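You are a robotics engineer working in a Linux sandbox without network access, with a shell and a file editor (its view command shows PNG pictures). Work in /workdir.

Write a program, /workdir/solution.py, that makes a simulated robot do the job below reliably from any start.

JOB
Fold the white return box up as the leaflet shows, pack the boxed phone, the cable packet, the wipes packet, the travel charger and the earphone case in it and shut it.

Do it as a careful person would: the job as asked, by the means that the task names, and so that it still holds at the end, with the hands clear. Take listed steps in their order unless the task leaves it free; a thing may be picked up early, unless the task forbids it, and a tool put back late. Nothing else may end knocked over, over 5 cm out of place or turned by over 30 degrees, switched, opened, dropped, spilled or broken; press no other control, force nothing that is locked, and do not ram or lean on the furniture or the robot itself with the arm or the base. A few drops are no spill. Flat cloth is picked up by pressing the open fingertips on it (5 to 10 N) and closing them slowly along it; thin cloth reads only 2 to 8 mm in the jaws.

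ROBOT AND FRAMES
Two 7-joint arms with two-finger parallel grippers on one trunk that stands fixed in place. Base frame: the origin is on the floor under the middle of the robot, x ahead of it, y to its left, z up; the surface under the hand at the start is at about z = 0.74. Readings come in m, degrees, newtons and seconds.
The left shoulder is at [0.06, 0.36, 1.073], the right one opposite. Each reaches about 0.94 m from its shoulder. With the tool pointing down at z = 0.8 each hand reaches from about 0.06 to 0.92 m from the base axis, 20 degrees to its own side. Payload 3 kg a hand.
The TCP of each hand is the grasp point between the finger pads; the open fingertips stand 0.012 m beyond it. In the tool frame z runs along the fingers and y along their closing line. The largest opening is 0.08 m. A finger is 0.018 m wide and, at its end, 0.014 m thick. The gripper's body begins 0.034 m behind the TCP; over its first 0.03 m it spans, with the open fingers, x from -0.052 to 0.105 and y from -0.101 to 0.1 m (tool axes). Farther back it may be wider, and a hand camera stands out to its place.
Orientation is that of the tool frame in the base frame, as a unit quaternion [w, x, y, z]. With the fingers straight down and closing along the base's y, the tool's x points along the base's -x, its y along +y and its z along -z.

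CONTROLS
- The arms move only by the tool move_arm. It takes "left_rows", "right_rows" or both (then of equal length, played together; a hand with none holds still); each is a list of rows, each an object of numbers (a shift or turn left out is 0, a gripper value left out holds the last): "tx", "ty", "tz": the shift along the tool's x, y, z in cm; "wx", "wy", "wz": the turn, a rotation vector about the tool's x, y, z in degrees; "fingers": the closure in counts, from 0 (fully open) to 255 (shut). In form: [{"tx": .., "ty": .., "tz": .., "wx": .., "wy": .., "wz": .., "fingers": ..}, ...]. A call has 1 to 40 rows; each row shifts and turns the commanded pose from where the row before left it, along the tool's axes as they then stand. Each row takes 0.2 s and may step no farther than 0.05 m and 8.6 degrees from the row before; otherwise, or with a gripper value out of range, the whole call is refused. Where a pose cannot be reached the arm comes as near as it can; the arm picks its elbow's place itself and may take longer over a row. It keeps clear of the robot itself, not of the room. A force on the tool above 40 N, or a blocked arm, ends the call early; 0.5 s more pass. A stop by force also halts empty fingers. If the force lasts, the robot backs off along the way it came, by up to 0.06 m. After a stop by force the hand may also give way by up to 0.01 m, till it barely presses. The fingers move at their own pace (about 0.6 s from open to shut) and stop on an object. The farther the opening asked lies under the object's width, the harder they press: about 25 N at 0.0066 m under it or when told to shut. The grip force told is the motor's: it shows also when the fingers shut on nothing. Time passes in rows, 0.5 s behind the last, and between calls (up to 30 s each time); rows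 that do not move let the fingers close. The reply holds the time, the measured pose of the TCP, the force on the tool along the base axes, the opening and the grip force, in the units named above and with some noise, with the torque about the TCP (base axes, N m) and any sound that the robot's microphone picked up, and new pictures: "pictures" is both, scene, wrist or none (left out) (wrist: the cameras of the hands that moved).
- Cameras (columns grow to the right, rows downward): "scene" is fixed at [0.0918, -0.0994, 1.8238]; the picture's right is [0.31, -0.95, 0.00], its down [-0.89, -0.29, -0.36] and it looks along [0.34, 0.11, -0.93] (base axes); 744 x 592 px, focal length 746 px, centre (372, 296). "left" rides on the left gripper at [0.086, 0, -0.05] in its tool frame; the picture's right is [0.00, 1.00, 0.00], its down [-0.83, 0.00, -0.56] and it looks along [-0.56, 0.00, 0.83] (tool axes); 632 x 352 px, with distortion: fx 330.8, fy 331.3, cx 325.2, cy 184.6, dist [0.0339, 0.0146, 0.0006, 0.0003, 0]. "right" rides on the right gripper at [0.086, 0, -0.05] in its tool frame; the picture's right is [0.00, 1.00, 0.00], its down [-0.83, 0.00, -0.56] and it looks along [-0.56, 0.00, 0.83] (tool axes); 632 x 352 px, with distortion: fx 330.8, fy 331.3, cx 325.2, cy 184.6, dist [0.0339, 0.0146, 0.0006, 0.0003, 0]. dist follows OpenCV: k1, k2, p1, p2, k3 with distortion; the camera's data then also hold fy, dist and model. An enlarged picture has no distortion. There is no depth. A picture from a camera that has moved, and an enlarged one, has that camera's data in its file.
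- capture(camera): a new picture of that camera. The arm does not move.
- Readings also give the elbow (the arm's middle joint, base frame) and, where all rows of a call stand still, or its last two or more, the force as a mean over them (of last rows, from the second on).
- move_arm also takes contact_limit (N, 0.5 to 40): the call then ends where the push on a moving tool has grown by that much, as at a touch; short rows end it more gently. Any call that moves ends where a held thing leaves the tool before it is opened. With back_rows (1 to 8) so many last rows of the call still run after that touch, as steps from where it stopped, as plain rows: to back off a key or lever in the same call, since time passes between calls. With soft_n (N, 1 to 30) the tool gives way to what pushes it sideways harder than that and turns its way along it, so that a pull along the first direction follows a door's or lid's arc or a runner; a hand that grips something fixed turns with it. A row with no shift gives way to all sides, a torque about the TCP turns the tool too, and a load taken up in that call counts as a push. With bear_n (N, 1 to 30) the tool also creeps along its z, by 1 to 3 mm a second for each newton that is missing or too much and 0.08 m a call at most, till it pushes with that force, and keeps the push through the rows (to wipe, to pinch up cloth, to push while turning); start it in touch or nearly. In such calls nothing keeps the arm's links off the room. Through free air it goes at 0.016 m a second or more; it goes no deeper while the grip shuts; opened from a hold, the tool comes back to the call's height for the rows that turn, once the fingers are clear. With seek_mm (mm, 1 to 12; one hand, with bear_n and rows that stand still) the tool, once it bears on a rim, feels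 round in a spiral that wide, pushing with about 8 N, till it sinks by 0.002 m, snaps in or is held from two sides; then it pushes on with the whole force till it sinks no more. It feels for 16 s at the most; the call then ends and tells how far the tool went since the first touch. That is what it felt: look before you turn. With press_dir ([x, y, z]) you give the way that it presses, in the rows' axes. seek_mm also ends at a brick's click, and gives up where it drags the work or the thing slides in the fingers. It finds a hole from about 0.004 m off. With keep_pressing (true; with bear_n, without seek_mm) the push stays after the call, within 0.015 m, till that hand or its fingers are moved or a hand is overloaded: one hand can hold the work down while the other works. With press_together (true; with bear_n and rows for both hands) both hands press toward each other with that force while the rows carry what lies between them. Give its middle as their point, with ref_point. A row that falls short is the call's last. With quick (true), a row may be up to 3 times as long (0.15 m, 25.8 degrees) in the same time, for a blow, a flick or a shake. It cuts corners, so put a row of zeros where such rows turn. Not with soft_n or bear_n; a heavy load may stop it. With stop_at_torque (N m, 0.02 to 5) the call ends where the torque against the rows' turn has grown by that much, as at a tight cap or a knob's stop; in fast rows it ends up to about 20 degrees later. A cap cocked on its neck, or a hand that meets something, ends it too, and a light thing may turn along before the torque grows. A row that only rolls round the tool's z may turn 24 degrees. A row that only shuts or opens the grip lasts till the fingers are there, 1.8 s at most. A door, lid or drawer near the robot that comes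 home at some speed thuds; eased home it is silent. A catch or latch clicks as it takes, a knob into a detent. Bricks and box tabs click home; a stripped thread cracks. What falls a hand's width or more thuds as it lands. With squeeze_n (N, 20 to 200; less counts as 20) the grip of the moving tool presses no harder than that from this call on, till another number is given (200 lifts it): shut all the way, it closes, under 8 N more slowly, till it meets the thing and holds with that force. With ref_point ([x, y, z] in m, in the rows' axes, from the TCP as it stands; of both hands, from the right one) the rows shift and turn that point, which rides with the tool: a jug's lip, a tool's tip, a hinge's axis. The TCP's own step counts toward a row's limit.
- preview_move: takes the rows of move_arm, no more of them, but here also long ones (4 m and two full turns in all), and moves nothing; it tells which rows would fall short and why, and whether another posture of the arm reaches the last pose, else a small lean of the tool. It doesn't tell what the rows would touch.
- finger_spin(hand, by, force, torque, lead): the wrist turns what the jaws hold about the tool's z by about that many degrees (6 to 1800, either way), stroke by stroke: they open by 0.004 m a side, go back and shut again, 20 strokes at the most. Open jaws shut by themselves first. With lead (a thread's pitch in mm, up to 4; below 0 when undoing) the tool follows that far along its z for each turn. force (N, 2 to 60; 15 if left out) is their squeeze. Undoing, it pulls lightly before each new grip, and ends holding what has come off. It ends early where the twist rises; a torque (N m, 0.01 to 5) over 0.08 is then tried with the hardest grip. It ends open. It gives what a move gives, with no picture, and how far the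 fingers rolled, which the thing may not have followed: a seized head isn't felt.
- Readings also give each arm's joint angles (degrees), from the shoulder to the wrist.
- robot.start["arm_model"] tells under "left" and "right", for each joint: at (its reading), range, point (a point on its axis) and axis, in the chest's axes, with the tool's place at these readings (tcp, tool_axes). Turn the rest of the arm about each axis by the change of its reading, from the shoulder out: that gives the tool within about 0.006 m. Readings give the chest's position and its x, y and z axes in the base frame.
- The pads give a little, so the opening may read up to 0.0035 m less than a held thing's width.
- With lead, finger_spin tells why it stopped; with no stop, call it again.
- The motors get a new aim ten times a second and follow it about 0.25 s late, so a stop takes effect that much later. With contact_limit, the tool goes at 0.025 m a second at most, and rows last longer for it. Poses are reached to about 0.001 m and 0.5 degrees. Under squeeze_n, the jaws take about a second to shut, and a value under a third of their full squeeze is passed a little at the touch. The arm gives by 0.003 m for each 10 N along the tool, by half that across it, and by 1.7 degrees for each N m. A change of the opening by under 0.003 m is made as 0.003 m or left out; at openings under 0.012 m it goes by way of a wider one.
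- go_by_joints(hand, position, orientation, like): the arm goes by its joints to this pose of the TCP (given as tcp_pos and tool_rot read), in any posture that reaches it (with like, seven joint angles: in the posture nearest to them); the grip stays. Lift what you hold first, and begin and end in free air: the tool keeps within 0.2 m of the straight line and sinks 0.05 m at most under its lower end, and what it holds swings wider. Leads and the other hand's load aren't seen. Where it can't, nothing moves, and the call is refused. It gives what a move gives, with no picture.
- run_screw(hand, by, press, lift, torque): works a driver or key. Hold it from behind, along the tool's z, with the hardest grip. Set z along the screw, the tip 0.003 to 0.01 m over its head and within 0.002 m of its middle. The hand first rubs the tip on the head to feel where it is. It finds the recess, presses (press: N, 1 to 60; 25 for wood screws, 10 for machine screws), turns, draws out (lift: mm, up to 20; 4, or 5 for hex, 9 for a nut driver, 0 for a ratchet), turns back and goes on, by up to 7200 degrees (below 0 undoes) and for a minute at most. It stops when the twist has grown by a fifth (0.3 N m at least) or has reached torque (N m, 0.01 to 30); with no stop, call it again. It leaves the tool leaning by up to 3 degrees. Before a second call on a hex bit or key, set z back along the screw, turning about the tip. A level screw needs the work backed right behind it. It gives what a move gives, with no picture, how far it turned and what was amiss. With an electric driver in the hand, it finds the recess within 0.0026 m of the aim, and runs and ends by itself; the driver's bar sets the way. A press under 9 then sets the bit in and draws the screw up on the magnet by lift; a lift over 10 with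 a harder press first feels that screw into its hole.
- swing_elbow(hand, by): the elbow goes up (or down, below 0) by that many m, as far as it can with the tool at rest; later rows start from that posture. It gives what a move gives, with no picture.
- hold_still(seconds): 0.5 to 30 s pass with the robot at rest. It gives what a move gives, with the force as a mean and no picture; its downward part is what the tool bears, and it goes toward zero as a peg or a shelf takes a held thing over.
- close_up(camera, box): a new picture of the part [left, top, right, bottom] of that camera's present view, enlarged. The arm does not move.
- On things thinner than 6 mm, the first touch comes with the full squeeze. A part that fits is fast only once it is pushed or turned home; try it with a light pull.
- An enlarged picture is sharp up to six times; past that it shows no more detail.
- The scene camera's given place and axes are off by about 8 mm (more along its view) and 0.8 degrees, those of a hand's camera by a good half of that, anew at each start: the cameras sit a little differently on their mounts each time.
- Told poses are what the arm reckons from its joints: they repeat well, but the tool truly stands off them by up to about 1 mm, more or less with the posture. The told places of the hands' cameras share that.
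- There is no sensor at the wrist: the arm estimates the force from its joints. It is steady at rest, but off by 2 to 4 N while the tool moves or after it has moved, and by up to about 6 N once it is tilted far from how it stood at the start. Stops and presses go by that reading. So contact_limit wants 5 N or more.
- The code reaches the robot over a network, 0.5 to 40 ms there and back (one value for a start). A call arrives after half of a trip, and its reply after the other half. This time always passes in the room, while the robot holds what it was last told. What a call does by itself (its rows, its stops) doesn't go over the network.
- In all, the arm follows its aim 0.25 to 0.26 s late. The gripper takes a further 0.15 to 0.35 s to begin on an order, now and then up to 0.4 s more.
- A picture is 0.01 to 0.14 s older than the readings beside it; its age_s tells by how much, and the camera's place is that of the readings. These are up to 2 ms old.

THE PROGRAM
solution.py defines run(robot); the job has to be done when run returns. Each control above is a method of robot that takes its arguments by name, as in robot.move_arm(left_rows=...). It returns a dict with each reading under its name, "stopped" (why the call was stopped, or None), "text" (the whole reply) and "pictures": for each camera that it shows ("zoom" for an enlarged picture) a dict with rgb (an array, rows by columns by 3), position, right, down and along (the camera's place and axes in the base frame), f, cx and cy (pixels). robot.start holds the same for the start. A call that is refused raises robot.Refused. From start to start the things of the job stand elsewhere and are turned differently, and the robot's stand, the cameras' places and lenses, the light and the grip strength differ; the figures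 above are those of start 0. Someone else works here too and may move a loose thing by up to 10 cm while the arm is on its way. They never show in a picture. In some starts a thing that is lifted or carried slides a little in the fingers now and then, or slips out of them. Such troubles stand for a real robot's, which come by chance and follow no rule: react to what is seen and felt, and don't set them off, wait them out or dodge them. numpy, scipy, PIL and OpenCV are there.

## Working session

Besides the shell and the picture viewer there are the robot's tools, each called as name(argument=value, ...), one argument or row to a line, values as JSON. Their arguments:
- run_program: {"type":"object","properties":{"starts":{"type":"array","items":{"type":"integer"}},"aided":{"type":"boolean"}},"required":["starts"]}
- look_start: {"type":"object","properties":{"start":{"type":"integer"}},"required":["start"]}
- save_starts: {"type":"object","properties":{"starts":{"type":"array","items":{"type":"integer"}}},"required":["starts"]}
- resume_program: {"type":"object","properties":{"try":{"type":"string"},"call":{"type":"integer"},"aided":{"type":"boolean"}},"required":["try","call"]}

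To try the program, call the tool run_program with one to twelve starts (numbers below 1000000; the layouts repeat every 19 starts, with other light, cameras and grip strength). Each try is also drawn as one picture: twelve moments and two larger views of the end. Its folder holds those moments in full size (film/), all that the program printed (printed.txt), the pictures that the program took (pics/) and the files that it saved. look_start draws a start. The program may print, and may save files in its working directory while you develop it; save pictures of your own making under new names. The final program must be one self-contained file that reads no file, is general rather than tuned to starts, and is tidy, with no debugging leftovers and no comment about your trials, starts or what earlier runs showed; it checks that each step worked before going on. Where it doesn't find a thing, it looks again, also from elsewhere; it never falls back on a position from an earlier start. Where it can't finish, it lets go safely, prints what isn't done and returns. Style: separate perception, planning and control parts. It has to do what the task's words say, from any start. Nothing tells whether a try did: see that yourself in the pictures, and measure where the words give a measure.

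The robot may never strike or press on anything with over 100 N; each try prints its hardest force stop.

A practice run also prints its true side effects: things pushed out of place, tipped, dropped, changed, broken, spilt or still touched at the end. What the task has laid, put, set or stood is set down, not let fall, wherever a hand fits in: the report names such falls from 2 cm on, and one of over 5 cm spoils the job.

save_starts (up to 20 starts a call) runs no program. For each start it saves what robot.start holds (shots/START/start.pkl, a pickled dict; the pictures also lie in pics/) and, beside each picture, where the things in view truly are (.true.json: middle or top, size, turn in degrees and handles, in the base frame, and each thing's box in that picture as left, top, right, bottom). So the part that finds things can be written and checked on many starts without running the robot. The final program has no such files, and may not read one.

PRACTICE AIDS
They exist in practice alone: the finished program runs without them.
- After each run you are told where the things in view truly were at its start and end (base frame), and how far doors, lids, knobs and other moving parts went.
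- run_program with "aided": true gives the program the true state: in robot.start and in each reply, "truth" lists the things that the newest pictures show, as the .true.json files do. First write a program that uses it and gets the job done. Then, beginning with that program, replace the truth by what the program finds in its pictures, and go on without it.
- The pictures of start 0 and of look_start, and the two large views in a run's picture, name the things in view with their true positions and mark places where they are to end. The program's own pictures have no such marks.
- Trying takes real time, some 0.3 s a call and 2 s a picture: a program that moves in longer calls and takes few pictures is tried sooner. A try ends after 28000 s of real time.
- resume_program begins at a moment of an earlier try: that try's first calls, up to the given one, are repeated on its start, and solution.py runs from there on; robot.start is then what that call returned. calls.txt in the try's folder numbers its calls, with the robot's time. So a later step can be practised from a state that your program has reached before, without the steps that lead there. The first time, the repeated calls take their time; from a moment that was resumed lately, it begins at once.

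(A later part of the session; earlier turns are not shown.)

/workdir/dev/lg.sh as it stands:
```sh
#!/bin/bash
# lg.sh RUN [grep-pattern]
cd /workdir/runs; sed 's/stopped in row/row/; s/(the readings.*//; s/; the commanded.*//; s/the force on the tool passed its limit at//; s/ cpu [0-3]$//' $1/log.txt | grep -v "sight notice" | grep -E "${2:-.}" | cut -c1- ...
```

run_program(
  starts=[19,38,39,43,48,49,51,54,56,55,53,27],
  aided=true,
)

```text
start 19: the program ran to its end; ended at 1113 s after 679 calls; force stops 1, the hardest at 40 N; side effects: none; picture: runs/071_start19/film.png
truly, at the start (base frame, m): white return box middle [0.462, 0.033, 0.741], turned 163.0 degrees; boxed phone middle [0.413, 0.399, 0.748], turned 134.0 degrees; white return box inside top [0.461, 0.031, 0.743], turned 163.0 degrees; cable packet middle [0.342, 0.261, 0.75], turned 105.0 degrees; wipes packet middle [0.598, -0.187, 0.749], turned 23.0 degrees; travel charger middle [0.551, -0.36, 0.751], turned -103.0 degrees; white return box left lid wing middle [0.513, -0.206, 0.741], turned to 0.0 degrees (shut 90.0, open 0.0); white return box lid middle [0.402, -0.17, 0.741], turned to -0.0 degrees (shut 90.0, open 0.0); white return box lid flap middle [0.373, -0.264, 0.741], turned to 0.0 degrees (shut 90.0, open 0.0); white return box left back ear middle [0.554, -0.107, 0.741], turned to 0.0 degrees (shut 90.0, open 0.0); white return box back wall middle [0.431, -0.071, 0.741], turned to -0.0 degrees (shut 90.0, open 0.0); leaflet middle [0.757, 0.051, 0.873], turned -90.0 degrees; white return box wall top middle [0.501, 0.165, 0.741], turned to -0.0 degrees (shut 90.0, open 0.0); white return box inner wall middle [0.51, 0.193, 0.741], turned to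 -0.0 degrees (shut 90.0, open 0.0); white return box left front ear middle [0.615, 0.099, 0.741], turned to -0.0 degrees (shut 90.0, open 0.0); white return box front wall middle [0.493, 0.137, 0.741], turned to -0.0 degrees (shut 90.0, open 0.0)
truly, at the end (base frame, m): white return box inside top [0.468, 0.033, 0.743], turned 179.0 degrees; white return box wall top middle [0.469, 0.113, 0.795], turned to 86.5 degrees (shut 90.0, open 0.0); white return box front wall middle [0.469, 0.116, 0.768], turned to 89.5 degrees (shut 90.0, open 0.0); white return box inner wall middle [0.469, 0.109, 0.769], turned to 92.8 degrees (shut 90.0, open 0.0); white return box lid flap middle [0.469, 0.105, 0.766], turned to 86.2 degrees (shut 90.0, open 0.0)
truly, parts that move: white return box left lid wing turns from 90 (shut) to 0 (open) degrees: 0 at the start, 0 to 149.2 on the way, 88.1 at the end; white return box lid turns from 90 (shut) to 0 (open) degrees: -0 at the start, -0.1 to 93.8 on the way, 93.8 at the end; white return box lid flap turns from 90 (shut) to 0 (open) degrees: 0 at the start, 0 to 102.4 on the way, 86.2 at the end; white return box left back ear turns from 90 (shut) to 0 (open) degrees: 0 at the start, -29.1 to 152.9 on the way, 90 at the end; white return box back wall turns from 90 (shut) to 0 (open) degrees: -0 at the start, -1.1 to 90.5 on the way, 88.7 at the end; white return box wall top turns from 90 (shut) to 0 (open) degrees: -0 at the start, -0.2 to 87 on the way, 86.5 at the end; white return box inner wall turns from 90 (shut) to 0 (open) degrees: -0 at the start, -0 to 124 on the way, 92.8 at the end; white return box left front ear turns from 90 (shut) to 0 (open) degrees: -0 at the start, -28.7 to 155.1 on the way, 89.6 at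 the end
Trouble folding the wing: the right hand stopped: stopped in row 3 (right hand): the force on the tool passed its limit at 40 N (the readings are from after the stop); the commanded pose is now the measured one.
Trouble packing the earphone case: the right hand stopped: stopped in row 4 (right hand): the held thing left the tool; the commanded pose is now the measured one.
The box is folded, packed and shut.

start 38: the program ran to its end; ended at 1176 s after 731 calls; force stops 4, the hardest at 40 N; side effects: none; picture: runs/071_start38/film.png
truly, at the start (base frame, m): white return box middle [0.462, 0.033, 0.741], turned 163.0 degrees; boxed phone middle [0.413, 0.399, 0.748], turned 134.0 degrees; white return box inside top [0.461, 0.031, 0.743], turned 163.0 degrees; cable packet middle [0.342, 0.261, 0.75], turned 105.0 degrees; wipes packet middle [0.598, -0.187, 0.749], turned 23.0 degrees; travel charger middle [0.551, -0.36, 0.751], turned -103.0 degrees; earphone case middle [0.347, -0.419, 0.751], turned 111.0 degrees; leaflet middle [0.757, 0.051, 0.873], turned -90.0 degrees; white return box left lid wing middle [0.513, -0.207, 0.741], turned to 0.0 degrees (shut 90.0, open 0.0); white return box inner wall middle [0.51, 0.193, 0.741], turned to -0.0 degrees (shut 90.0, open 0.0); white return box wall top middle [0.501, 0.165, 0.741], turned to -0.0 degrees (shut 90.0, open 0.0); white return box left front ear middle [0.615, 0.099, 0.741], turned to -0.0 degrees (shut 90.0, open 0.0); white return box front wall middle [0.493, 0.136, 0.741], turned to -0.0 degrees (shut 90.0, open 0.0); white return box left back ear middle [0.554, -0.107, 0.741], turned to 0.0 degrees (shut 90.0, open 0.0); white return box lid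 middle [0.401, -0.17, 0.741], turned to -0.0 degrees (shut 90.0, open 0.0); white return box lid flap middle [0.373, -0.264, 0.741], turned to 0.0 degrees (shut 90.0, open 0.0)
truly, at the end (base frame, m): white return box inside top [0.465, 0.035, 0.743], turned 180.0 degrees; white return box wall top middle [0.466, 0.115, 0.795], turned to 85.7 degrees (shut 90.0, open 0.0); white return box front wall middle [0.466, 0.118, 0.768], turned to 89.5 degrees (shut 90.0, open 0.0); white return box inner wall middle [0.466, 0.111, 0.769], turned to 93.5 degrees (shut 90.0, open 0.0); white return box lid flap middle [0.466, 0.107, 0.766], turned to 87.1 degrees (shut 90.0, open 0.0)
truly, parts that move: white return box left lid wing turns from 90 (shut) to 0 (open) degrees: 0 at the start, 0 to 145.7 on the way, 88 at the end; white return box inner wall turns from 90 (shut) to 0 (open) degrees: -0 at the start, -0 to 120.5 on the way, 93.5 at the end; white return box wall top turns from 90 (shut) to 0 (open) degrees: -0 at the start, -0 to 86.7 on the way, 85.7 at the end; white return box left front ear turns from 90 (shut) to 0 (open) degrees: -0 at the start, -27.9 to 154.1 on the way, 89.6 at the end; white return box front wall turns from 90 (shut) to 0 (open) degrees: -0 at the start, -0 to 90.8 on the way, 89.5 at the end; white return box left back ear turns from 90 (shut) to 0 (open) degrees: 0 at the start, -28.3 to 154 on the way, 89.6 at the end; white return box lid turns from 90 (shut) to 0 (open) degrees: -0 at the start, -0.2 to 93 on the way, 93 at the end; white return box lid flap turns from 90 (shut) to 0 (open) degrees: 0 at the start, -0.1 to 105.5 on the way, 87.1 at the end
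Trouble folding the side: the left hand stopped: stopped in row 12 (right hand): the force on the tool passed its limit at 40 N (the readings are from after the stop); the commanded pose is now the measured one.
Trouble folding the wing: the right hand stopped: stopped in row 3 (right hand): the force on the tool passed its limit at 40 N (the readings are from after the stop); the commanded pose is now the measured one.
Trouble folding the wing: the right hand stopped: stopped in row 3 (right hand): the force on the tool passed its limit at 40 N (the readings are from after the stop); the commanded pose is now the measured one.
Trouble folding the wing: the right hand stopped: stopped in row 8 (right hand): the force on the tool passed its limit at 40 N (the readings are from after the stop); the commanded pose is now the measured one.
The box is folded, packed and shut.

start 39: the program ran to its end; ended at 910 s after 597 calls; force stops 0; side effects: none; picture: runs/071_start39/film.png
truly, at the start (base frame, m): white return box middle [0.534, -0.162, 0.741], turned -173.0 degrees; boxed phone middle [0.616, 0.263, 0.748], turned 107.0 degrees; white return box inside top [0.534, -0.164, 0.743], turned -173.0 degrees; cable packet middle [0.659, 0.112, 0.75], turned -147.0 degrees; wipes packet middle [0.782, -0.472, 0.749], turned 80.0 degrees; travel charger middle [0.514, -0.587, 0.751], turned 74.0 degrees; earphone case middle [0.856, -0.411, 0.751], turned 65.0 degrees; white return box inner wall middle [0.514, 0.004, 0.741], turned to -0.0 degrees (shut 90.0, open 0.0); white return box wall top middle [0.518, -0.025, 0.741], turned to -0.0 degrees (shut 90.0, open 0.0); white return box front wall middle [0.521, -0.055, 0.741],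 turned to -0.0 degrees (shut 90.0, open 0.0); white return box right front ear middle [0.394, -0.071, 0.741], turned to -0.0 degrees (shut 90.0, open 0.0); white return box left front ear middle [0.649, -0.04, 0.741], turned to -0.0 degrees (shut 90.0, open 0.0); white return box right lid wing middle [0.443, -0.389, 0.741], turned to 0.0 degrees (shut 90.0, open 0.0); white return box right back ear middle [0.42, -0.284, 0.741], turned to 0.0 degrees (shut 90.0, open 0.0); white return box lid middle [0.559, -0.372, 0.741], turned to 0.0 degrees (shut 90.0, open 0.0); white return box back wall middle [0.547, -0.27, 0.741], turned to -0.0 degrees (shut 90.0, open 0.0)
truly, at the end (base frame, m): white return box wall top middle [0.56, 0.117, 0.795], turned to 86.6 degrees (shut 90.0, open 0.0); white return box front wall middle [0.56, 0.121, 0.768], turned to 89.5 degrees (shut 90.0, open 0.0)
truly, parts that move: white return box inner wall turns from 90 (shut) to 0 (open) degrees: -0 at the start, -0 to 124 on the way, 92.6 at the end; white return box wall top turns from 90 (shut) to 0 (open) degrees: -0 at the start, -1.5 to 87 on the way, 86.6 at the end; white return box front wall turns from 90 (shut) to 0 (open) degrees: -0 at the start, -0 to 90.8 on the way, 89.5 at the end; white return box right front ear turns from 90 (shut) to 0 (open) degrees: -0 at the start, -43.9 to 153.4 on the way, 89.6 at the end; white return box left front ear turns from 90 (shut) to 0 (open) degrees: -0 at the start, -27.8 to 155.5 on the way, 89.6 at the end; white return box right lid wing turns from 90 (shut) to 0 (open) degrees: 0 at the start, 0 to 149.3 on the way, 88.1 at the end; white return box right back ear turns from 90 (shut) to 0 (open) degrees: 0 at the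 start, -44.2 to 153.6 on the way, 89.6 at the end; white return box lid turns from 90 (shut) to 0 (open) degrees: 0 at the start, -0.1 to 92.8 on the way, 92.8 at the end
The box is folded, packed and shut.

start 43: the program ran to its end; ended at 864 s after 550 calls; force stops 0; side effects: none; picture: runs/071_start43/film.png
truly, at the start (base frame, m): white return box middle [0.607, -0.047, 0.741], turned 20.0 degrees; boxed phone middle [0.537, 0.422, 0.748], turned 122.0 degrees; white return box inside top [0.606, -0.045, 0.743], turned 20.0 degrees; cable packet middle [0.886, 0.354, 0.75], turned -106.0 degrees; wipes packet middle [0.795, -0.247, 0.749], turned 48.0 degrees; travel charger middle [0.667, -0.439, 0.751], turned -106.0 degrees; earphone case middle [0.67, -0.363, 0.751], turned -140.0 degrees; white return box left front ear middle [0.523, -0.192, 0.741], turned to -0.0 degrees (shut 90.0, open 0.0); white return box lid flap middle [0.501, 0.244, 0.741], turned to 0.0 degrees (shut 90.0, open 0.0); white return box lid middle [0.534, 0.152, 0.741], turned to -0.0 degrees (shut 90.0, open 0.0); white return box right lid wing middle [0.643, 0.195, 0.741], turned to 0.0 degrees (shut 90.0, open 0.0); white return box inner wall middle [0.664, -0.204, 0.741], turned to -0.0 degrees (shut 90.0, open 0.0); white return box left lid wing middle [0.423, 0.114, 0.741], turned to 0.0 degrees (shut 90.0, open 0.0); white return box wall top middle [0.654, -0.177, 0.741], turned to -0.0 degrees (shut 90.0, open 0.0); white return box left side middle [0.486, -0.091, 0.741], turned to 0.0 degrees (shut 90.0, open 0.0); white return box front wall middle [0.644, -0.149, 0.741], turned to -0.0 degrees (shut 90.0, open 0.0)
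truly, at the end (base frame, m): white return box middle [0.613, -0.037, 0.741], turned 0.0 degrees; boxed phone middle [0.592, 0.007, 0.751], turned 0.0 degrees; white return box inside top [0.613, -0.036, 0.743], turned 0.0 degrees; cable packet middle [0.663, -0.062, 0.753], turned -180.0 degrees; wipes packet middle [0.594, -0.074, 0.752], turned 90.0 degrees; travel charger middle [0.686, -0.016, 0.754], turned -90.0 degrees; earphone case middle [0.545, -0.052, 0.754], turned -90.0 degrees; white return box wall top middle [0.613, -0.116, 0.795], turned to 85.4 degrees (shut 90.0, open 0.0)
truly, parts that move: white return box left front ear turns from 90 (shut) to 0 (open) degrees: -0 at the start, -16.7 to 153.9 on the way, 89.6 at the end; white return box lid flap turns from 90 (shut) to 0 (open) degrees: 0 at the start, 0 to 105.4 on the way, 85.8 at the end; white return box lid turns from 90 (shut) to 0 (open) degrees: -0 at the start, -0.1 to 94.1 on the way, 94.1 at the end; white return box right lid wing turns from 90 (shut) to 0 (open) degrees: 0 at the start, 0 to 146.7 on the way, 88 at the end; white return box inner wall turns from 90 (shut) to 0 (open) degrees: -0 at the start, -0 to 120.8 on the way, 93.8 at the end; white return box left lid wing turns from 90 (shut) to 0 (open) degrees: 0 at the start, 0 to 150.4 on the way, 88.3 at the end; white return box wall top turns from 90 (shut) to 0 (open) degrees: -0 at the start, -0 to 86.3 on the way, 85.4 at the end; white return box left side turns from 90 (shut) to 0 (open) degrees: 0 at the start, 0 to 151.8 on the way, 89.7 at the end
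The box is folded, packed and shut.

start 48: the program ran to its end; ended at 906 s after 587 calls; force stops 1, the hardest at 40 N; side effects: none; picture: runs/071_start48/film.png
truly, at the start (base frame, m): white return box middle [0.554, 0.002, 0.741], turned 167.0 degrees; boxed phone middle [0.466, 0.348, 0.748], turned -63.0 degrees; white return box inside top [0.553, 0.0, 0.743], turned 167.0 degrees; cable packet middle [0.722, 0.277, 0.75], turned -42.0 degrees; wipes packet middle [0.713, -0.371, 0.749], turned -65.0 degrees; travel charger middle [0.76, -0.106, 0.751], turned 34.0 degrees; earphone case middle [0.553, -0.421, 0.751], turned 22.0 degrees; white return box lid middle [0.505, -0.204, 0.741], turned to -0.0 degrees (shut 90.0, open 0.0); white return box lid flap middle [0.482, -0.3, 0.741], turned to 0.0 degrees (shut 90.0, open 0.0); white return box right lid wing middle [0.39, -0.18, 0.741], turned to 0.0 degrees (shut 90.0, open 0.0); white return box right front ear middle [0.454, 0.136, 0.741], turned to -0.0 degrees (shut 90.0, open 0.0); white return box back wall middle [0.529, -0.104, 0.741], turned to -0.0 degrees (shut 90.0, open 0.0); white return box inner wall middle [0.592, 0.165, 0.741], turned to -0.0 degrees (shut 90.0, open 0.0); white return box wall top middle [0.586, 0.136, 0.741], turned to -0.0 degrees (shut 90.0, open 0.0); white return box front wall middle [0.579, 0.107, 0.741], turned to -0.0 degrees (shut 90.0, open 0.0); white return box left lid wing middle [0.619, -0.234, 0.741], turned to 0.0 degrees (shut 90.0, open 0.0)
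truly, at the end (base frame, m): white return box wall top middle [0.572, 0.123, 0.795], turned to 86.7 degrees (shut 90.0, open 0.0); white return box front wall middle [0.572, 0.127, 0.768], turned to 89.5 degrees (shut 90.0, open 0.0)
truly, parts that move: white return box lid turns from 90 (shut) to 0 (open) degrees: -0 at the start, -0.1 to 92.5 on the way, 92.5 at the end; white return box lid flap turns from 90 (shut) to 0 (open) degrees: 0 at the start, 0 to 102.5 on the way, 87.7 at the end; white return box right lid wing turns from 90 (shut) to 0 (open) degrees: 0 at the start, 0 to 149.9 on the way, 88.1 at the end; white return box right front ear turns from 90 (shut) to 0 (open) degrees: -0 at the start, -17 to 153.4 on the way, 89.6 at the end; white return box back wall turns from 90 (shut) to 0 (open) degrees: -0 at the start, -1.3 to 90.5 on the way, 90 at the end; white return box inner wall turns from 90 (shut) to 0 (open) degrees: -0 at the start, -0 to 121 on the way, 92.5 at the end; white return box wall top turns from 90 (shut) to 0 (open) degrees: -0 at the start, -0 to 87 on the way, 86.7 at the end; white return box front wall turns from 90 (shut) to 0 (open) degrees: -0 at the start, -0 to 90.5 on the way, 89.5 at the end
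Trouble folding the side: the left hand stopped: stopped in row 13 (right hand): the force on the tool passed its limit at 40 N (the readings are from after the stop); the commanded pose is now the measured one.
The box is folded, packed and shut.

start 49: the program ran to its end; ended at 973 s after 640 calls; force stops 2, the hardest at 40 N; side effects: none; picture: runs/071_start49/film.png
truly, at the start (base frame, m): white return box middle [0.616, -0.077, 0.741], turned -176.0 degrees; boxed phone middle [0.53, 0.256, 0.748], turned 130.0 degrees; white return box inside top [0.616, -0.079, 0.743], turned -176.0 degrees; cable packet middle [0.654, 0.289, 0.75], turned -129.0 degrees; wipes packet middle [0.818, -0.408, 0.749], turned 137.0 degrees; travel charger middle [0.734, -0.466, 0.751], turned 2.0 degrees; earphone case middle [0.632, -0.5, 0.751], turned -98.0 degrees; white return box right front ear middle [0.48, 0.02, 0.741], turned to -0.0 degrees (shut 90.0, open 0.0); white return box lid flap middle [0.639, -0.386, 0.741], turned to 0.0 degrees (shut 90.0, open 0.0); white return box wall top middle [0.605, 0.061, 0.741], turned to -0.0 degrees (shut 90.0, open 0.0); white return box right lid wing middle [0.515, -0.3, 0.741], turned to 0.0 degrees (shut 90.0, open 0.0); white return box inner wall middle [0.603, 0.09, 0.741], turned to -0.0 degrees (shut 90.0, open 0.0); white return box front wall middle [0.607, 0.031, 0.741], turned to -0.0 degrees (shut 90.0, open 0.0); white return box right side middle [0.488, -0.087, 0.741], turned to 0.0 degrees (shut 90.0, open 0.0); white return box lid middle [0.632, -0.288, 0.741], turned to 0.0 degrees (shut 90.0, open 0.0); white return box right back ear middle [0.496, -0.194, 0.741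], turned to 0.0 degrees (shut 90.0, open 0.0)
truly, at the end (base frame, m): white return box wall top middle [0.618, 0.113, 0.795], turned to 85.8 degrees (shut 90.0, open 0.0)
truly, parts that move: white return box right front ear turns from 90 (shut) to 0 (open) degrees: -0 at the start, -15.7 to 153.9 on the way, 89.6 at the end; white return box lid flap turns from 90 (shut) to 0 (open) degrees: 0 at the start, 0 to 102.9 on the way, 86 at the end; white return box wall top turns from 90 (shut) to 0 (open) degrees: -0 at the start, -0.1 to 86.2 on the way, 85.8 at the end; white return box right lid wing turns from 90 (shut) to 0 (open) degrees: 0 at the start, 0 to 149.1 on the way, 88 at the end; white return box inner wall turns from 90 (shut) to 0 (open) degrees: -0 at the start, -0 to 120.9 on the way, 93.4 at the end; white return box front wall turns from 90 (shut) to 0 (open) degrees: -0 at the start, -0.1 to 90.5 on the way, 89.5 at the end; white return box right side turns from 90 (shut) to 0 (open) degrees: 0 at the start, 0 to 151.2 on the way, 89.6 at the end; white return box lid turns from 90 (shut) to 0 (open) degrees: 0 at the start, -0.1 to 93.8 on the way, 93.8 at the end
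Trouble folding the side: the left hand stopped: stopped in row 6 (right hand): the force on the tool passed its limit at 40 N (the readings are from after the stop); the commanded pose is now the measured one.
Trouble folding the side: the left hand stopped: stopped in row 7 (right hand): the force on the tool passed its limit at 40 N (the readings are from after the stop); the commanded pose is now the measured one.
The box is folded, packed and shut.

start 51: the program ran to its end; ended at 872 s after 562 calls; force stops 0; side effects: none; picture: runs/071_start51/film.png
truly, at the start (base frame, m): white return box middle [0.556, -0.044, 0.741], turned 166.0 degrees; boxed phone middle [0.478, 0.338, 0.748], turned -108.0 degrees; white return box inside top [0.555, -0.046, 0.743], turned 166.0 degrees; cable packet middle [0.643, 0.202, 0.75], turned -168.0 degrees; wipes packet middle [0.748, -0.413, 0.749], turned -164.0 degrees; travel charger middle [0.642, -0.407, 0.751], turned 39.0 degrees; earphone case middle [0.49, -0.513, 0.751], turned -164.0 degrees; white return box lid middle [0.503, -0.249, 0.741], turned to 0.0 degrees (shut 90.0, open 0.0); white return box left lid wing middle [0.616, -0.281, 0.741], turned to 0.0 degrees (shut 90.0, open 0.0); white return box lid flap middle [0.479, -0.345, 0.741], turned to 0.0 degrees (shut 90.0, open 0.0); white return box inner wall middle [0.597, 0.118, 0.741], turned to -0.0 degrees (shut 90.0, open 0.0); white return box wall top middle [0.59, 0.089, 0.741], turned to -0.0 degrees (shut 90.0, open 0.0); white return box front wall middle [0.582, 0.06, 0.741], turned to -0.0 degrees (shut 90.0, open 0.0); white return box back wall middle [0.529, -0.149, 0.741], turned to -0.0 degrees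 (shut 90.0, open 0.0); white return box left back ear middle [0.653, -0.18, 0.741], turned to 0.0 degrees (shut 90.0, open 0.0); white return box right front ear middle [0.458, 0.091, 0.741], turned to -0.0 degrees (shut 90.0, open 0.0)
truly, at the end (base frame, m): white return box wall top middle [0.517, 0.117, 0.795], turned to 86.1 degrees (shut 90.0, open 0.0); white return box front wall middle [0.517, 0.12, 0.768], turned to 89.5 degrees (shut 90.0, open 0.0); white return box inner wall middle [0.517, 0.113, 0.769], turned to 93.1 degrees (shut 90.0, open 0.0); white return box lid flap middle [0.517, 0.109, 0.767], turned to 87.7 degrees (shut 90.0, open 0.0)
truly, parts that move: white return box lid turns from 90 (shut) to 0 (open) degrees: 0 at the start, -0.1 to 92.4 on the way, 92.4 at the end; white return box left lid wing turns from 90 (shut) to 0 (open) degrees: 0 at the start, 0 to 146.9 on the way, 88 at the end; white return box lid flap turns from 90 (shut) to 0 (open) degrees: 0 at the start, 0 to 106.8 on the way, 87.7 at the end; white return box inner wall turns from 90 (shut) to 0 (open) degrees: -0 at the start, -0 to 123.2 on the way, 93.1 at the end; white return box wall top turns from 90 (shut) to 0 (open) degrees: -0 at the start, -0.9 to 86.6 on the way, 86.1 at the end; white return box front wall turns from 90 (shut) to 0 (open) degrees: -0 at the start, -0 to 91 on the way, 89.5 at the end; white return box back wall turns from 90 (shut) to 0 (open) degrees: -0 at the start, -1.2 to 90.5 on the way, 89.5 at the end; white return box left back ear turns from 90 (shut) to 0 (open) degrees: 0 at the start, -28.4 to 154.8 on the way, 91 at the end
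The box is folded, packed and shut.

start 54: the program ran to its end; ended at 947 s after 604 calls; force stops 0; side effects: none; picture: runs/071_start54/film.png
truly, at the start (base frame, m): white return box middle [0.658, -0.025, 0.741], turned 167.0 degrees; boxed phone middle [0.445, 0.12, 0.748], turned 94.0 degrees; white return box inside top [0.657, -0.027, 0.743], turned 167.0 degrees; cable packet middle [0.62, 0.255, 0.75], turned 154.0 degrees; wipes packet middle [0.641, -0.467, 0.749], turned -170.0 degrees; travel charger middle [0.515, -0.437, 0.751], turned 24.0 degrees; earphone case middle [0.461, -0.335, 0.751], turned 76.0 degrees; white return box wall top middle [0.688, 0.109, 0.741], turned to -0.0 degrees (shut 90.0, open 0.0); white return box inner wall middle [0.694, 0.138, 0.741], turned to -0.0 degrees (shut 90.0, open 0.0); white return box front wall middle [0.681, 0.08, 0.741], turned to -0.0 degrees (shut 90.0, open 0.0); white return box right front ear middle [0.556, 0.108, 0.741], turned to -0.0 degrees (shut 90.0, open 0.0); white return box lid flap middle [0.59, -0.328, 0.741], turned to 0.0 degrees (shut 90.0, open 0.0); white return box left front ear middle [0.806, 0.051, 0.741], turned to -0.0 degrees (shut 90.0, open 0.0); white return box right side middle [0.533, 0.003, 0.741], turned to 0.0 degrees (shut 90.0, open 0.0); white return box left side middle [0.783, -0.054, 0.741], turned to 0.0 degrees (shut 90.0, open 0.0); white return box right lid wing middle [0.496, -0.209, 0.741], turned to 0.0 degrees (shut 90.0, open 0.0)
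truly, at the end (base frame, m): white return box wall top middle [0.576, 0.119, 0.795], turned to 86.6 degrees (shut 90.0, open 0.0)
truly, parts that move: white return box wall top turns from 90 (shut) to 0 (open) degrees: -0 at the start, -0 to 87 on the way, 86.6 at the end; white return box inner wall turns from 90 (shut) to 0 (open) degrees: -0 at the start, -0 to 121.3 on the way, 92.6 at the end; white return box front wall turns from 90 (shut) to 0 (open) degrees: -0 at the start, -0 to 91.2 on the way, 89.5 at the end; white return box right front ear turns from 90 (shut) to 0 (open) degrees: -0 at the start, -17.8 to 154.2 on the way, 89.6 at the end; white return box lid flap turns from 90 (shut) to 0 (open) degrees: 0 at the start, 0 to 104 on the way, 87.2 at the end; white return box left front ear turns from 90 (shut) to 0 (open) degrees: -0 at the start, -26 to 154.5 on the way, 89.6 at the end; white return box right side turns from 90 (shut) to 0 (open) degrees: 0 at the start, 0 to 152.4 on the way, 89.5 at the end; white return box left side turns from 90 (shut) to 0 (open) degrees: 0 at the start, 0 to 147.3 on the way, 90.1 at the end
The box is folded, packed and shut.

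start 56: the program ran to its end; ended at 923 s after 581 calls; force stops 0; side effects: none; picture: runs/071_start56/film.png
truly, at the start (base frame, m): white return box middle [0.611, -0.036, 0.741], turned 168.0 degrees; boxed phone middle [0.649, 0.28, 0.748], turned -143.0 degrees; white return box inside top [0.61, -0.038, 0.743], turned 168.0 degrees; cable packet middle [0.853, 0.173, 0.75], turned -115.0 degrees; wipes packet middle [0.746, -0.388, 0.749], turned 170.0 degrees; travel charger middle [0.847, -0.157, 0.751], turned -59.0 degrees; earphone case middle [0.581, -0.445, 0.751], turned 91.0 degrees; white return box inner wall middle [0.645, 0.128, 0.741], turned to -0.0 degrees (shut 90.0, open 0.0); white return box wall top middle [0.639, 0.099, 0.741], turned to -0.0 degrees (shut 90.0, open 0.0); white return box front wall middle [0.633, 0.07, 0.741], turned to -0.0 degrees (shut 90.0, open 0.0); white return box left front ear middle [0.758, 0.042, 0.741], turned to -0.0 degrees (shut 90.0, open 0.0); white return box right front ear middle [0.508, 0.096, 0.741], turned to -0.0 degrees (shut 90.0, open 0.0); white return box lid middle [0.566, -0.243, 0.741], turned to -0.0 degrees (shut 90.0, open 0.0); white return box left lid wing middle [0.681, -0.27, 0.741], turned to 0.0 degrees (shut 90.0, open 0.0); white return box lid flap middle [0.546, -0.339, 0.741], turned to 0.0 degrees (shut 90.0, open 0.0); white return box left side middle [0.736, -0.063, 0.741], turned to 0.0 degrees (shut 90.0, open 0.0)
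truly, at the end (base frame, m): white return box wall top middle [0.615, 0.116, 0.795], turned to 86.1 degrees (shut 90.0, open 0.0)
truly, parts that move: white return box inner wall turns from 90 (shut) to 0 (open) degrees: -0 at the start, -0 to 121 on the way, 93.1 at the end; white return box wall top turns from 90 (shut) to 0 (open) degrees: -0 at the start, -0 to 86.5 on the way, 86.1 at the end; white return box front wall turns from 90 (shut) to 0 (open) degrees: -0 at the start, -0.1 to 91.2 on the way, 89.5 at the end; white return box left front ear turns from 90 (shut) to 0 (open) degrees: -0 at the start, -26.4 to 154.1 on the way, 89.6 at the end; white return box right front ear turns from 90 (shut) to 0 (open) degrees: -0 at the start, -41.2 to 153 on the way, 89.6 at the end; white return box lid turns from 90 (shut) to 0 (open) degrees: -0 at the start, -0.1 to 93.4 on the way, 93.4 at the end; white return box left lid wing turns from 90 (shut) to 0 (open) degrees: 0 at the start, 0 to 147.6 on the way, 88 at the end; white return box lid flap turns from 90 (shut) to 0 (open) degrees: 0 at the start, 0 to 102.9 on the way, 86.6 at the end
Trouble packing the travel charger: the right hand stopped: stopped in row 1 (right hand): the force on the tool changed by as much as was asked; the commanded pose now lies on the row's line, as far along as the tool got.
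The box is folded, packed and shut.

start 55: the program ran to its end; ended at 912 s after 590 calls; force stops 0; side effects: none; picture: runs/071_start55/film.png
truly, at the start (base frame, m): white return box middle [0.542, 0.0, 0.741], turned -176.0 degrees; boxed phone middle [0.682, 0.251, 0.748], turned 8.0 degrees; white return box inside top [0.542, -0.002, 0.743], turned -176.0 degrees; cable packet middle [0.617, 0.43, 0.75], turned 65.0 degrees; wipes packet middle [0.828, -0.428, 0.749], turned 16.0 degrees; travel charger middle [0.549, -0.403, 0.751], turned 107.0 degrees; earphone case middle [0.468, -0.418, 0.751], turned -103.0 degrees; white return box right lid wing middle [0.439, -0.222, 0.741], turned to 0.0 degrees (shut 90.0, open 0.0); white return box left front ear middle [0.662, 0.116, 0.741], turned to -0.0 degrees (shut 90.0, open 0.0); white return box lid middle [0.556, -0.211, 0.741], turned to 0.0 degrees (shut 90.0, open 0.0); white return box inner wall middle [0.53, 0.167, 0.741], turned to -0.0 degrees (shut 90.0, open 0.0); white return box wall top middle [0.532, 0.138, 0.741], turned to -0.0 degrees (shut 90.0, open 0.0); white return box lid flap middle [0.562, -0.309, 0.741], turned to 0.0 degrees (shut 90.0, open 0.0); white return box front wall middle [0.534, 0.108, 0.741], turned to -0.0 degrees (shut 90.0, open 0.0); white return box right back ear middle [0.421, -0.116, 0.741], turned to 0.0 degrees (shut 90.0, open 0.0); white return box back wall middle [0.549, -0.108, 0.741], turned to -0.0 degrees (shut 90.0, open 0.0)
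truly, at the end (base frame, m): white return box wall top middle [0.556, 0.115, 0.795], turned to 85.6 degrees (shut 90.0, open 0.0); white return box front wall middle [0.556, 0.119, 0.768], turned to 89.5 degrees (shut 90.0, open 0.0)
truly, parts that move: white return box right lid wing turns from 90 (shut) to 0 (open) degrees: 0 at the start, 0 to 152.9 on the way, 89.8 at the end; white return box left front ear turns from 90 (shut) to 0 (open) degrees: -0 at the start, -27.8 to 153.9 on the way, 89.6 at the end; white return box lid turns from 90 (shut) to 0 (open) degrees: 0 at the start, -0.1 to 93.2 on the way, 93.2 at the end; white return box inner wall turns from 90 (shut) to 0 (open) degrees: -0 at the start, -0 to 123.7 on the way, 93.6 at the end; white return box wall top turns from 90 (shut) to 0 (open) degrees: -0 at the start, -0.8 to 86.4 on the way, 85.6 at the end; white return box lid flap turns from 90 (shut) to 0 (open) degrees: 0 at the start, 0 to 104.7 on the way, 86.9 at the end; white return box front wall turns from 90 (shut) to 0 (open) degrees: -0 at the start, -0 to 90.8 on the way, 89.5 at the end; white return box right back ear turns from 90 (shut) to 0 (open) degrees: 0 at the start, -45.6 to 153.1 on the way, 90 at the end
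The box is folded, packed and shut.

start 53: the program ran to its end; ended at 905 s after 581 calls; force stops 0; side effects: none; picture: runs/071_start53/film.png
truly, at the start (base frame, m): white return box middle [0.502, -0.052, 0.741], turned 148.0 degrees; boxed phone middle [0.416, 0.318, 0.748], turned 82.0 degrees; white return box inside top [0.502, -0.053, 0.743], turned 148.0 degrees; cable packet middle [0.71, 0.284, 0.75], turned 135.0 degrees; wipes packet middle [0.57, -0.401, 0.749], turned -27.0 degrees; travel charger middle [0.729, -0.284, 0.751], turned 16.0 degrees; earphone case middle [0.411, -0.441, 0.751], turned -91.0 degrees; white return box inner wall middle [0.591, 0.091, 0.741], turned to -0.0 degrees (shut 90.0, open 0.0); white return box wall top middle [0.575, 0.066, 0.741], turned to -0.0 degrees (shut 90.0, open 0.0); leaflet middle [0.834, 0.007, 0.873], turned -98.0 degrees; white return box front wall middle [0.56, 0.04, 0.741], turned to -0.0 degrees (shut 90.0, open 0.0); white return box left lid wing middle [0.489, -0.296, 0.741], turned to 0.0 degrees (shut 90.0, open 0.0); white return box left front ear middle [0.668, -0.028, 0.741], turned to -0.0 degrees (shut 90.0, open 0.0); white return box right front ear middle [0.45, 0.107, 0.741], turned to -0.0 degrees (shut 90.0, open 0.0); white return box left back ear middle [0.554, -0.21, 0.741], turned to 0.0 degrees (shut 90.0, open 0.0); white return box left side middle [0.611, -0.119, 0.741], turned to 0.0 degrees (shut 90.0, open 0.0)
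truly, at the end (base frame, m): white return box wall top middle [0.507, 0.109, 0.795], turned to 86.4 degrees (shut 90.0, open 0.0); white return box front wall middle [0.507, 0.112, 0.768], turned to 89.5 degrees (shut 90.0, open 0.0); white return box inner wall middle [0.507, 0.105, 0.769], turned to 92.8 degrees (shut 90.0, open 0.0)
truly, parts that move: white return box inner wall turns from 90 (shut) to 0 (open) degrees: -0 at the start, -0 to 120.7 on the way, 92.8 at the end; white return box wall top turns from 90 (shut) to 0 (open) degrees: -0 at the start, -1 to 86.7 on the way, 86.4 at the end; white return box front wall turns from 90 (shut) to 0 (open) degrees: -0 at the start, -0 to 90.7 on the way, 89.5 at the end; white return box left lid wing turns from 90 (shut) to 0 (open) degrees: 0 at the start, 0 to 148.6 on the way, 88.1 at the end; white return box left front ear turns from 90 (shut) to 0 (open) degrees: -0 at the start, -27.8 to 153.8 on the way, 89.6 at the end; white return box right front ear turns from 90 (shut) to 0 (open) degrees: -0 at the start, -49.3 to 156.2 on the way, 89.6 at the end; white return box left back ear turns from 90 (shut) to 0 (open) degrees: 0 at the start, -27.9 to 154.1 on the way, 89.6 at the end; white return box left side turns from 90 (shut) to 0 (open) degrees: 0 at the start, 0 to 148.3 on the way, 89.7 at the end
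The box is folded, packed and shut.

start 27: the program ran to its end; ended at 948 s after 587 calls; force stops 0; side effects: none; picture: runs/071_start27/film.png
truly, at the start (base frame, m): white return box middle [0.502, -0.014, 0.741], turned 177.0 degrees; boxed phone middle [0.452, 0.429, 0.748], turned -30.0 degrees; white return box inside top [0.502, -0.015, 0.743], turned 177.0 degrees; cable packet middle [0.37, 0.25, 0.75], turned -161.0 degrees; wipes packet middle [0.507, -0.411, 0.749], turned -101.0 degrees; travel charger middle [0.595, -0.471, 0.751], turned -32.0 degrees; earphone case middle [0.358, -0.402, 0.751], turned -89.0 degrees; white return box lid flap middle [0.484, -0.323, 0.741], turned to 0.0 degrees (shut 90.0, open 0.0); white return box lid middle [0.49, -0.225, 0.741], turned to 0.0 degrees (shut 90.0, open 0.0); white return box right lid wing middle [0.372, -0.221, 0.741], turned to 0.0 degrees (shut 90.0, open 0.0); white return box left lid wing middle [0.607, -0.235, 0.741], turned to 0.0 degrees (shut 90.0, open 0.0); white return box left front ear middle [0.636, 0.086, 0.741], turned to -0.0 degrees (shut 90.0, open 0.0); white return box back wall middle [0.496, -0.122, 0.741], turned to -0.0 degrees (shut 90.0, open 0.0); white return box right back ear middle [0.368, -0.114, 0.741], turned to 0.0 degrees (shut 90.0, open 0.0); white return box inner wall middle [0.512, 0.153, 0.741], turned to -0.0 degrees (shut 90.0, open 0.0); white return box wall top middle [0.51, 0.124, 0.741], turned to -0.0 degrees (shut 90.0, open 0.0)
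truly, at the end (base frame, m): white return box wall top middle [0.531, 0.119, 0.795], turned to 85.9 degrees (shut 90.0, open 0.0); white return box front wall middle [0.531, 0.122, 0.768], turned to 89.5 degrees (shut 90.0, open 0.0); white return box inner wall middle [0.531, 0.115, 0.769], turned to 93.3 degrees (shut 90.0, open 0.0); white return box lid flap middle [0.531, 0.111, 0.767], turned to 85.7 degrees (shut 90.0, open 0.0)
truly, parts that move: white return box lid flap turns from 90 (shut) to 0 (open) degrees: 0 at the start, 0 to 103.8 on the way, 85.7 at the end; white return box lid turns from 90 (shut) to 0 (open) degrees: 0 at the start, -0.1 to 94.1 on the way, 94.1 at the end; white return box right lid wing turns from 90 (shut) to 0 (open) degrees: 0 at the start, 0 to 149.9 on the way, 88.1 at the end; white return box left lid wing turns from 90 (shut) to 0 (open) degrees: 0 at the start, 0 to 150.6 on the way, 88.3 at the end; white return box left front ear turns from 90 (shut) to 0 (open) degrees: -0 at the start, -27.8 to 154.7 on the way, 89.6 at the end; white return box back wall turns from 90 (shut) to 0 (open) degrees: -0 at the start, -0.9 to 90.5 on the way, 87.8 at the end; white return box right back ear turns from 90 (shut) to 0 (open) degrees: 0 at the start, -43.2 to 154.6 on the way, 89.5 at the end; white return box inner wall turns from 90 (shut) to 0 (open) degrees: -0 at the start, -0 to 124.3 on the way, 93.3 at the end
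The box is folded, packed and shut.
```

```bash
cd /workdir/dev; ./lg.sh 071_start38 "fold_lid_rims|wing|==.*wings" 150 | grep -v PRINT; ./lg.sh 071_start19 "fold_lid_rims|wing|==.*wings|put|sight|pack" 150 | grep -v PRINT | sed -n 1,40p; ./lg.sh 071_start56 "charger" 200 | tail -8
```

```text
393 t610 == fold the lid's wings and flap
432 t664 ! fold_lid_rims>bend>lift row 3 (right hand):  40 N 
441 t675 look fold_lid_rims>bend>lift>hold>inspect>look NOT FOUND
443 t679 look hold moved 0 err[0.1 1.3] 0.0 flap 19/26 *back 29/29 *lid 4/4 *wing+ 1/0
457 t702 ! fold_lid_rims>bend>lift row 3 (right hand):  40 N 
466 t713 look hold moved 1 err[0.2 0.8] -0.5 flap 19/26 *back 26/26 *lid 4/4 *wing+ -8/0
468 t716 look hold moved 0 err[0.1 0.7] -0.5 flap 19/26 *back 26/26 *lid 5/4 wing+ -8/0
474 t725 look hold moved 0 err[0.1 -0.3] -0.5 flap 19/26 wing+ -8/0
479 t733 ! fold_lid_rims>bend>lift row 8 (right hand):  40 N 
488 t744 look fold_lid_rims>bend>lift>hold>inspect>look NOT FOUND
490 t748 look hold moved 0 err[0.2 1.0] -0.3 flap 19/26 *back 25/25 *lid 3/3 *wing+ 1/0
507 t779 look lift moved 0 err[-0.9 -0.2] -0.3 flap 19/26 *wing+ -0/0
516 t798 look lift moved 0 err[-1.4 -0.3] -0.1 flap 19/26 *wing+ 16/16
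524 t816 look bend moved 0 err[-1.5 -0.2] -0.0 flap 19/25 *wing+ 88/89
534 t835 look lift moved 1 err[-0.9 -0.7] -0.5 flap 19/25 *wing- 8/9
545 t854 look lift moved 0 err[-1.0 -0.9] -0.5 flap 19/25 *wing- 22/24
553 t872 look bend moved 0 err[-1.3 -0.4] -0.5 flap 19/25 *wing- 85/86
731 t1176 end cpu 162 side+ 91 side- 90 front 90 top 86 inner 94 back 90 lid 93 flap 87 wing+ 89 wing- 88 ear++ 90 ear+- 90 ear-+ 90 ear-- 90
53 t64 sight move_thing wipes packet err[0.1 -1.3] 0.3 wh 1.00 lv 0 mf 0.2 true in box [-193.3 171.4 9.0] 39.6
57 t69 put wipes packet right [0.60 -0.19 23.31] -> [0.66 -0.29 22.63] lean 0
63 t76 sight put wipes packet err[-0.1 -1.0] -0.3 wh 1.00 lv 0 mf 0.1 true in box [-284.4 252.8 9.0] 39.6
73 t120 sight move_thing cable packet err[0.8 0.3] 0.1 wh 1.00 lv 0 mf 0.2 true in box [179.9 -184.8 10.0] -58.4
77 t126 put cable packet left [0.34 0.26 -74.93] -> [0.54 0.32 -90.00] lean 30
83 t133 sight put cable packet err[0.7 0.3] 0.1 wh 1.00 lv 0 mf 0.1 true in box [7.2 -302.0 10.0] -56.4
397 t606 == fold the lid's wings and flap
436 t662 ! fold_lid_rims>bend>lift row 3 (right hand):  40 N 
445 t672 look fold_lid_rims>bend>lift>hold>inspect>look NOT FOUND
447 t677 look hold moved 0 err[0.3 0.8] 0.2 flap 20/25 *back 25/25 *lid 3/3 *wing+ 0/0
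465 t709 look lift moved 1 err[-0.2 0.9] -0.5 flap 20/25 *wing+ 16/16
473 t727 look bend moved 0 err[-0.0 1.0] -0.5 flap 20/25 *wing+ 87/88
482 t744 look lift moved 0 err[0.3 1.3] 0.4 flap 20/25 *wing- 17/17
490 t762 look bend moved 0 err[0.0 1.4] 0.4 flap 20/25 *wing- 87/88
500 t782 == pack the wipes packet
514 t804 sight move_thing wipes packet err[-0.2 -0.7] -0.1 wh 1.00 lv 0 mf 0.2 true in box [-198.4 319.0 9.0] 23.6
518 t809 put wipes packet right [0.66 -0.29 22.89] -> [0.49 0.07 269.36] lean 0
521 t815 look put moved 1 err[0.7 1.1] 0.2 *back 27/28 *lid 8/4
526 t824 sight put wipes packet err[-0.1 -0.9] 0.4 wh 1.00 lv 3 mf 0.1 true in box [-19.2 -37.4 12.0] 89.8
526 t824 == pack the earphone case
531 t861 sight move_thing earphone case err[0.1 -0.4] -0.0 wh 1.00 lv 0 mf 0.2 true in box [114.4 451.4 11.0] -68.2
535 t866 put earphone case right [0.35 -0.42 110.95] -> [0.42 -0.38 109.68] lean 15
536 t867 ! pack>park>move_thing>put row 4 (right hand): the held thing left the tool
538 t869 sight find_fallen earphone case err[-1.1 -1.2] 0.5 wh 1.00 lv 3 mf 0.2 tilt 3/0 true in box [110.4 447.4 11.0] -71.2
544 t903 sight move_thing earphone case err[-0.1 -1.0] 0.4 wh 1.00 lv 0 mf 0.2 true in box [110.4 447.4 11.0] -71.2
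548 t908 put earphone case right [0.35 -0.42 108.45] -> [0.42 -0.38 108.53] lean 15
554 t916 sight put earphone case err[0.0 -1.1] 0.6 wh 1.00 lv 0 mf 0.2 true in box [40.9 410.5 11.0] -71.2
558 t919 sight move_thing earphone case err[-0.3 -0.9] 0.5 wh 1.00 lv 0 mf 0.2 true in box [40.9 410.5 11.0] -71.2
562 t924 put earphone case right [0.42 -0.38 108.54] -> [0.54 0.05 269.25] lean 0
565 t930 look put moved 1 err[1.3 0.7] 0.2 *back 26/28 *lid 8/4
570 t939 sight put earphone case err[-1.5 -0.3] -6.9 wh 0.83 lv 3 mf 0.9 true in box [-67.1 -15.6 14.0] 89.8
570 t939 == pack the travel charger
577 t950 sight move_thing travel charger err[-0.4 -0.8] 0.6 wh 1.00 lv 0 mf 0.5 true in box [-89.5 390.2 11.0] 77.8
581 t956 put travel charger right [0.55 -0.36 77.63] -> [0.40 0.01 269.23] lean 0
584 t962 look put moved 0 err[1.0 0.6] 0.3 *back 26/28 *lid 7/4
589 t971 sight put travel charger err[-3.3 0.2] 0.5 wh 1.00 lv 3 mf 2.1 true in box [70.8 20.3 14.0] 89.7
589 t971 == pack the cable packet
598 t984 sight move_thing cable packet err[0.4 -0.4] 0.0 wh 1.00 lv 0 mf 0.2 true in box [-70.2 -293.6 10.0] -72.3
602 t989 put cable packet left [0.54 0.32 -72.99] -> [0.42 0.06 179.26] lean 0
605 t993 look put moved 0 err[0.7 0.3] 0.4 *back 26/28 *lid 7/4
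439 t693 sight move_thing travel charger err[-1.7 -0.1] -0.2 wh 1.00 lv 0 mf 0.5 true in box [-236.9 188.1 11.0] -58.1
441 t696 PRINT Trouble packing the travel charger: the right hand stopped: row 1 (right hand): the force on the tool changed by as much as was asked
448 t707 sight move_thing travel charger err[-1.6 0.1] 0.1 wh 1.00 lv 0 mf 0.5 true in box [-236.9 188.1 11.0] -58.1
452 t713 put travel charger right [0.85 -0.16 121.14] -> [0.66 -0.37 180.00] lean 30
458 t728 sight put travel charger err[-2.2 -0.4] 0.4 wh 1.00 lv 0 mf 0.5 true in box [-53.1 403.9 11.0] 0.9
464 t735 sight move_thing travel charger err[-0.9 -1.7] -0.6 wh 1.00 lv 0 mf 0.7 true in box [-53.1 403.9 11.0] 0.9
468 t741 put travel charger right [0.66 -0.37 179.38] -> [0.54 0.01 269.14] lean 0
476 t754 sight put travel charger err[-4.7 1.1] -0.3 wh 1.00 lv 3 mf 2.2 true in box [73.1 21.5 14.0] 89.7
```

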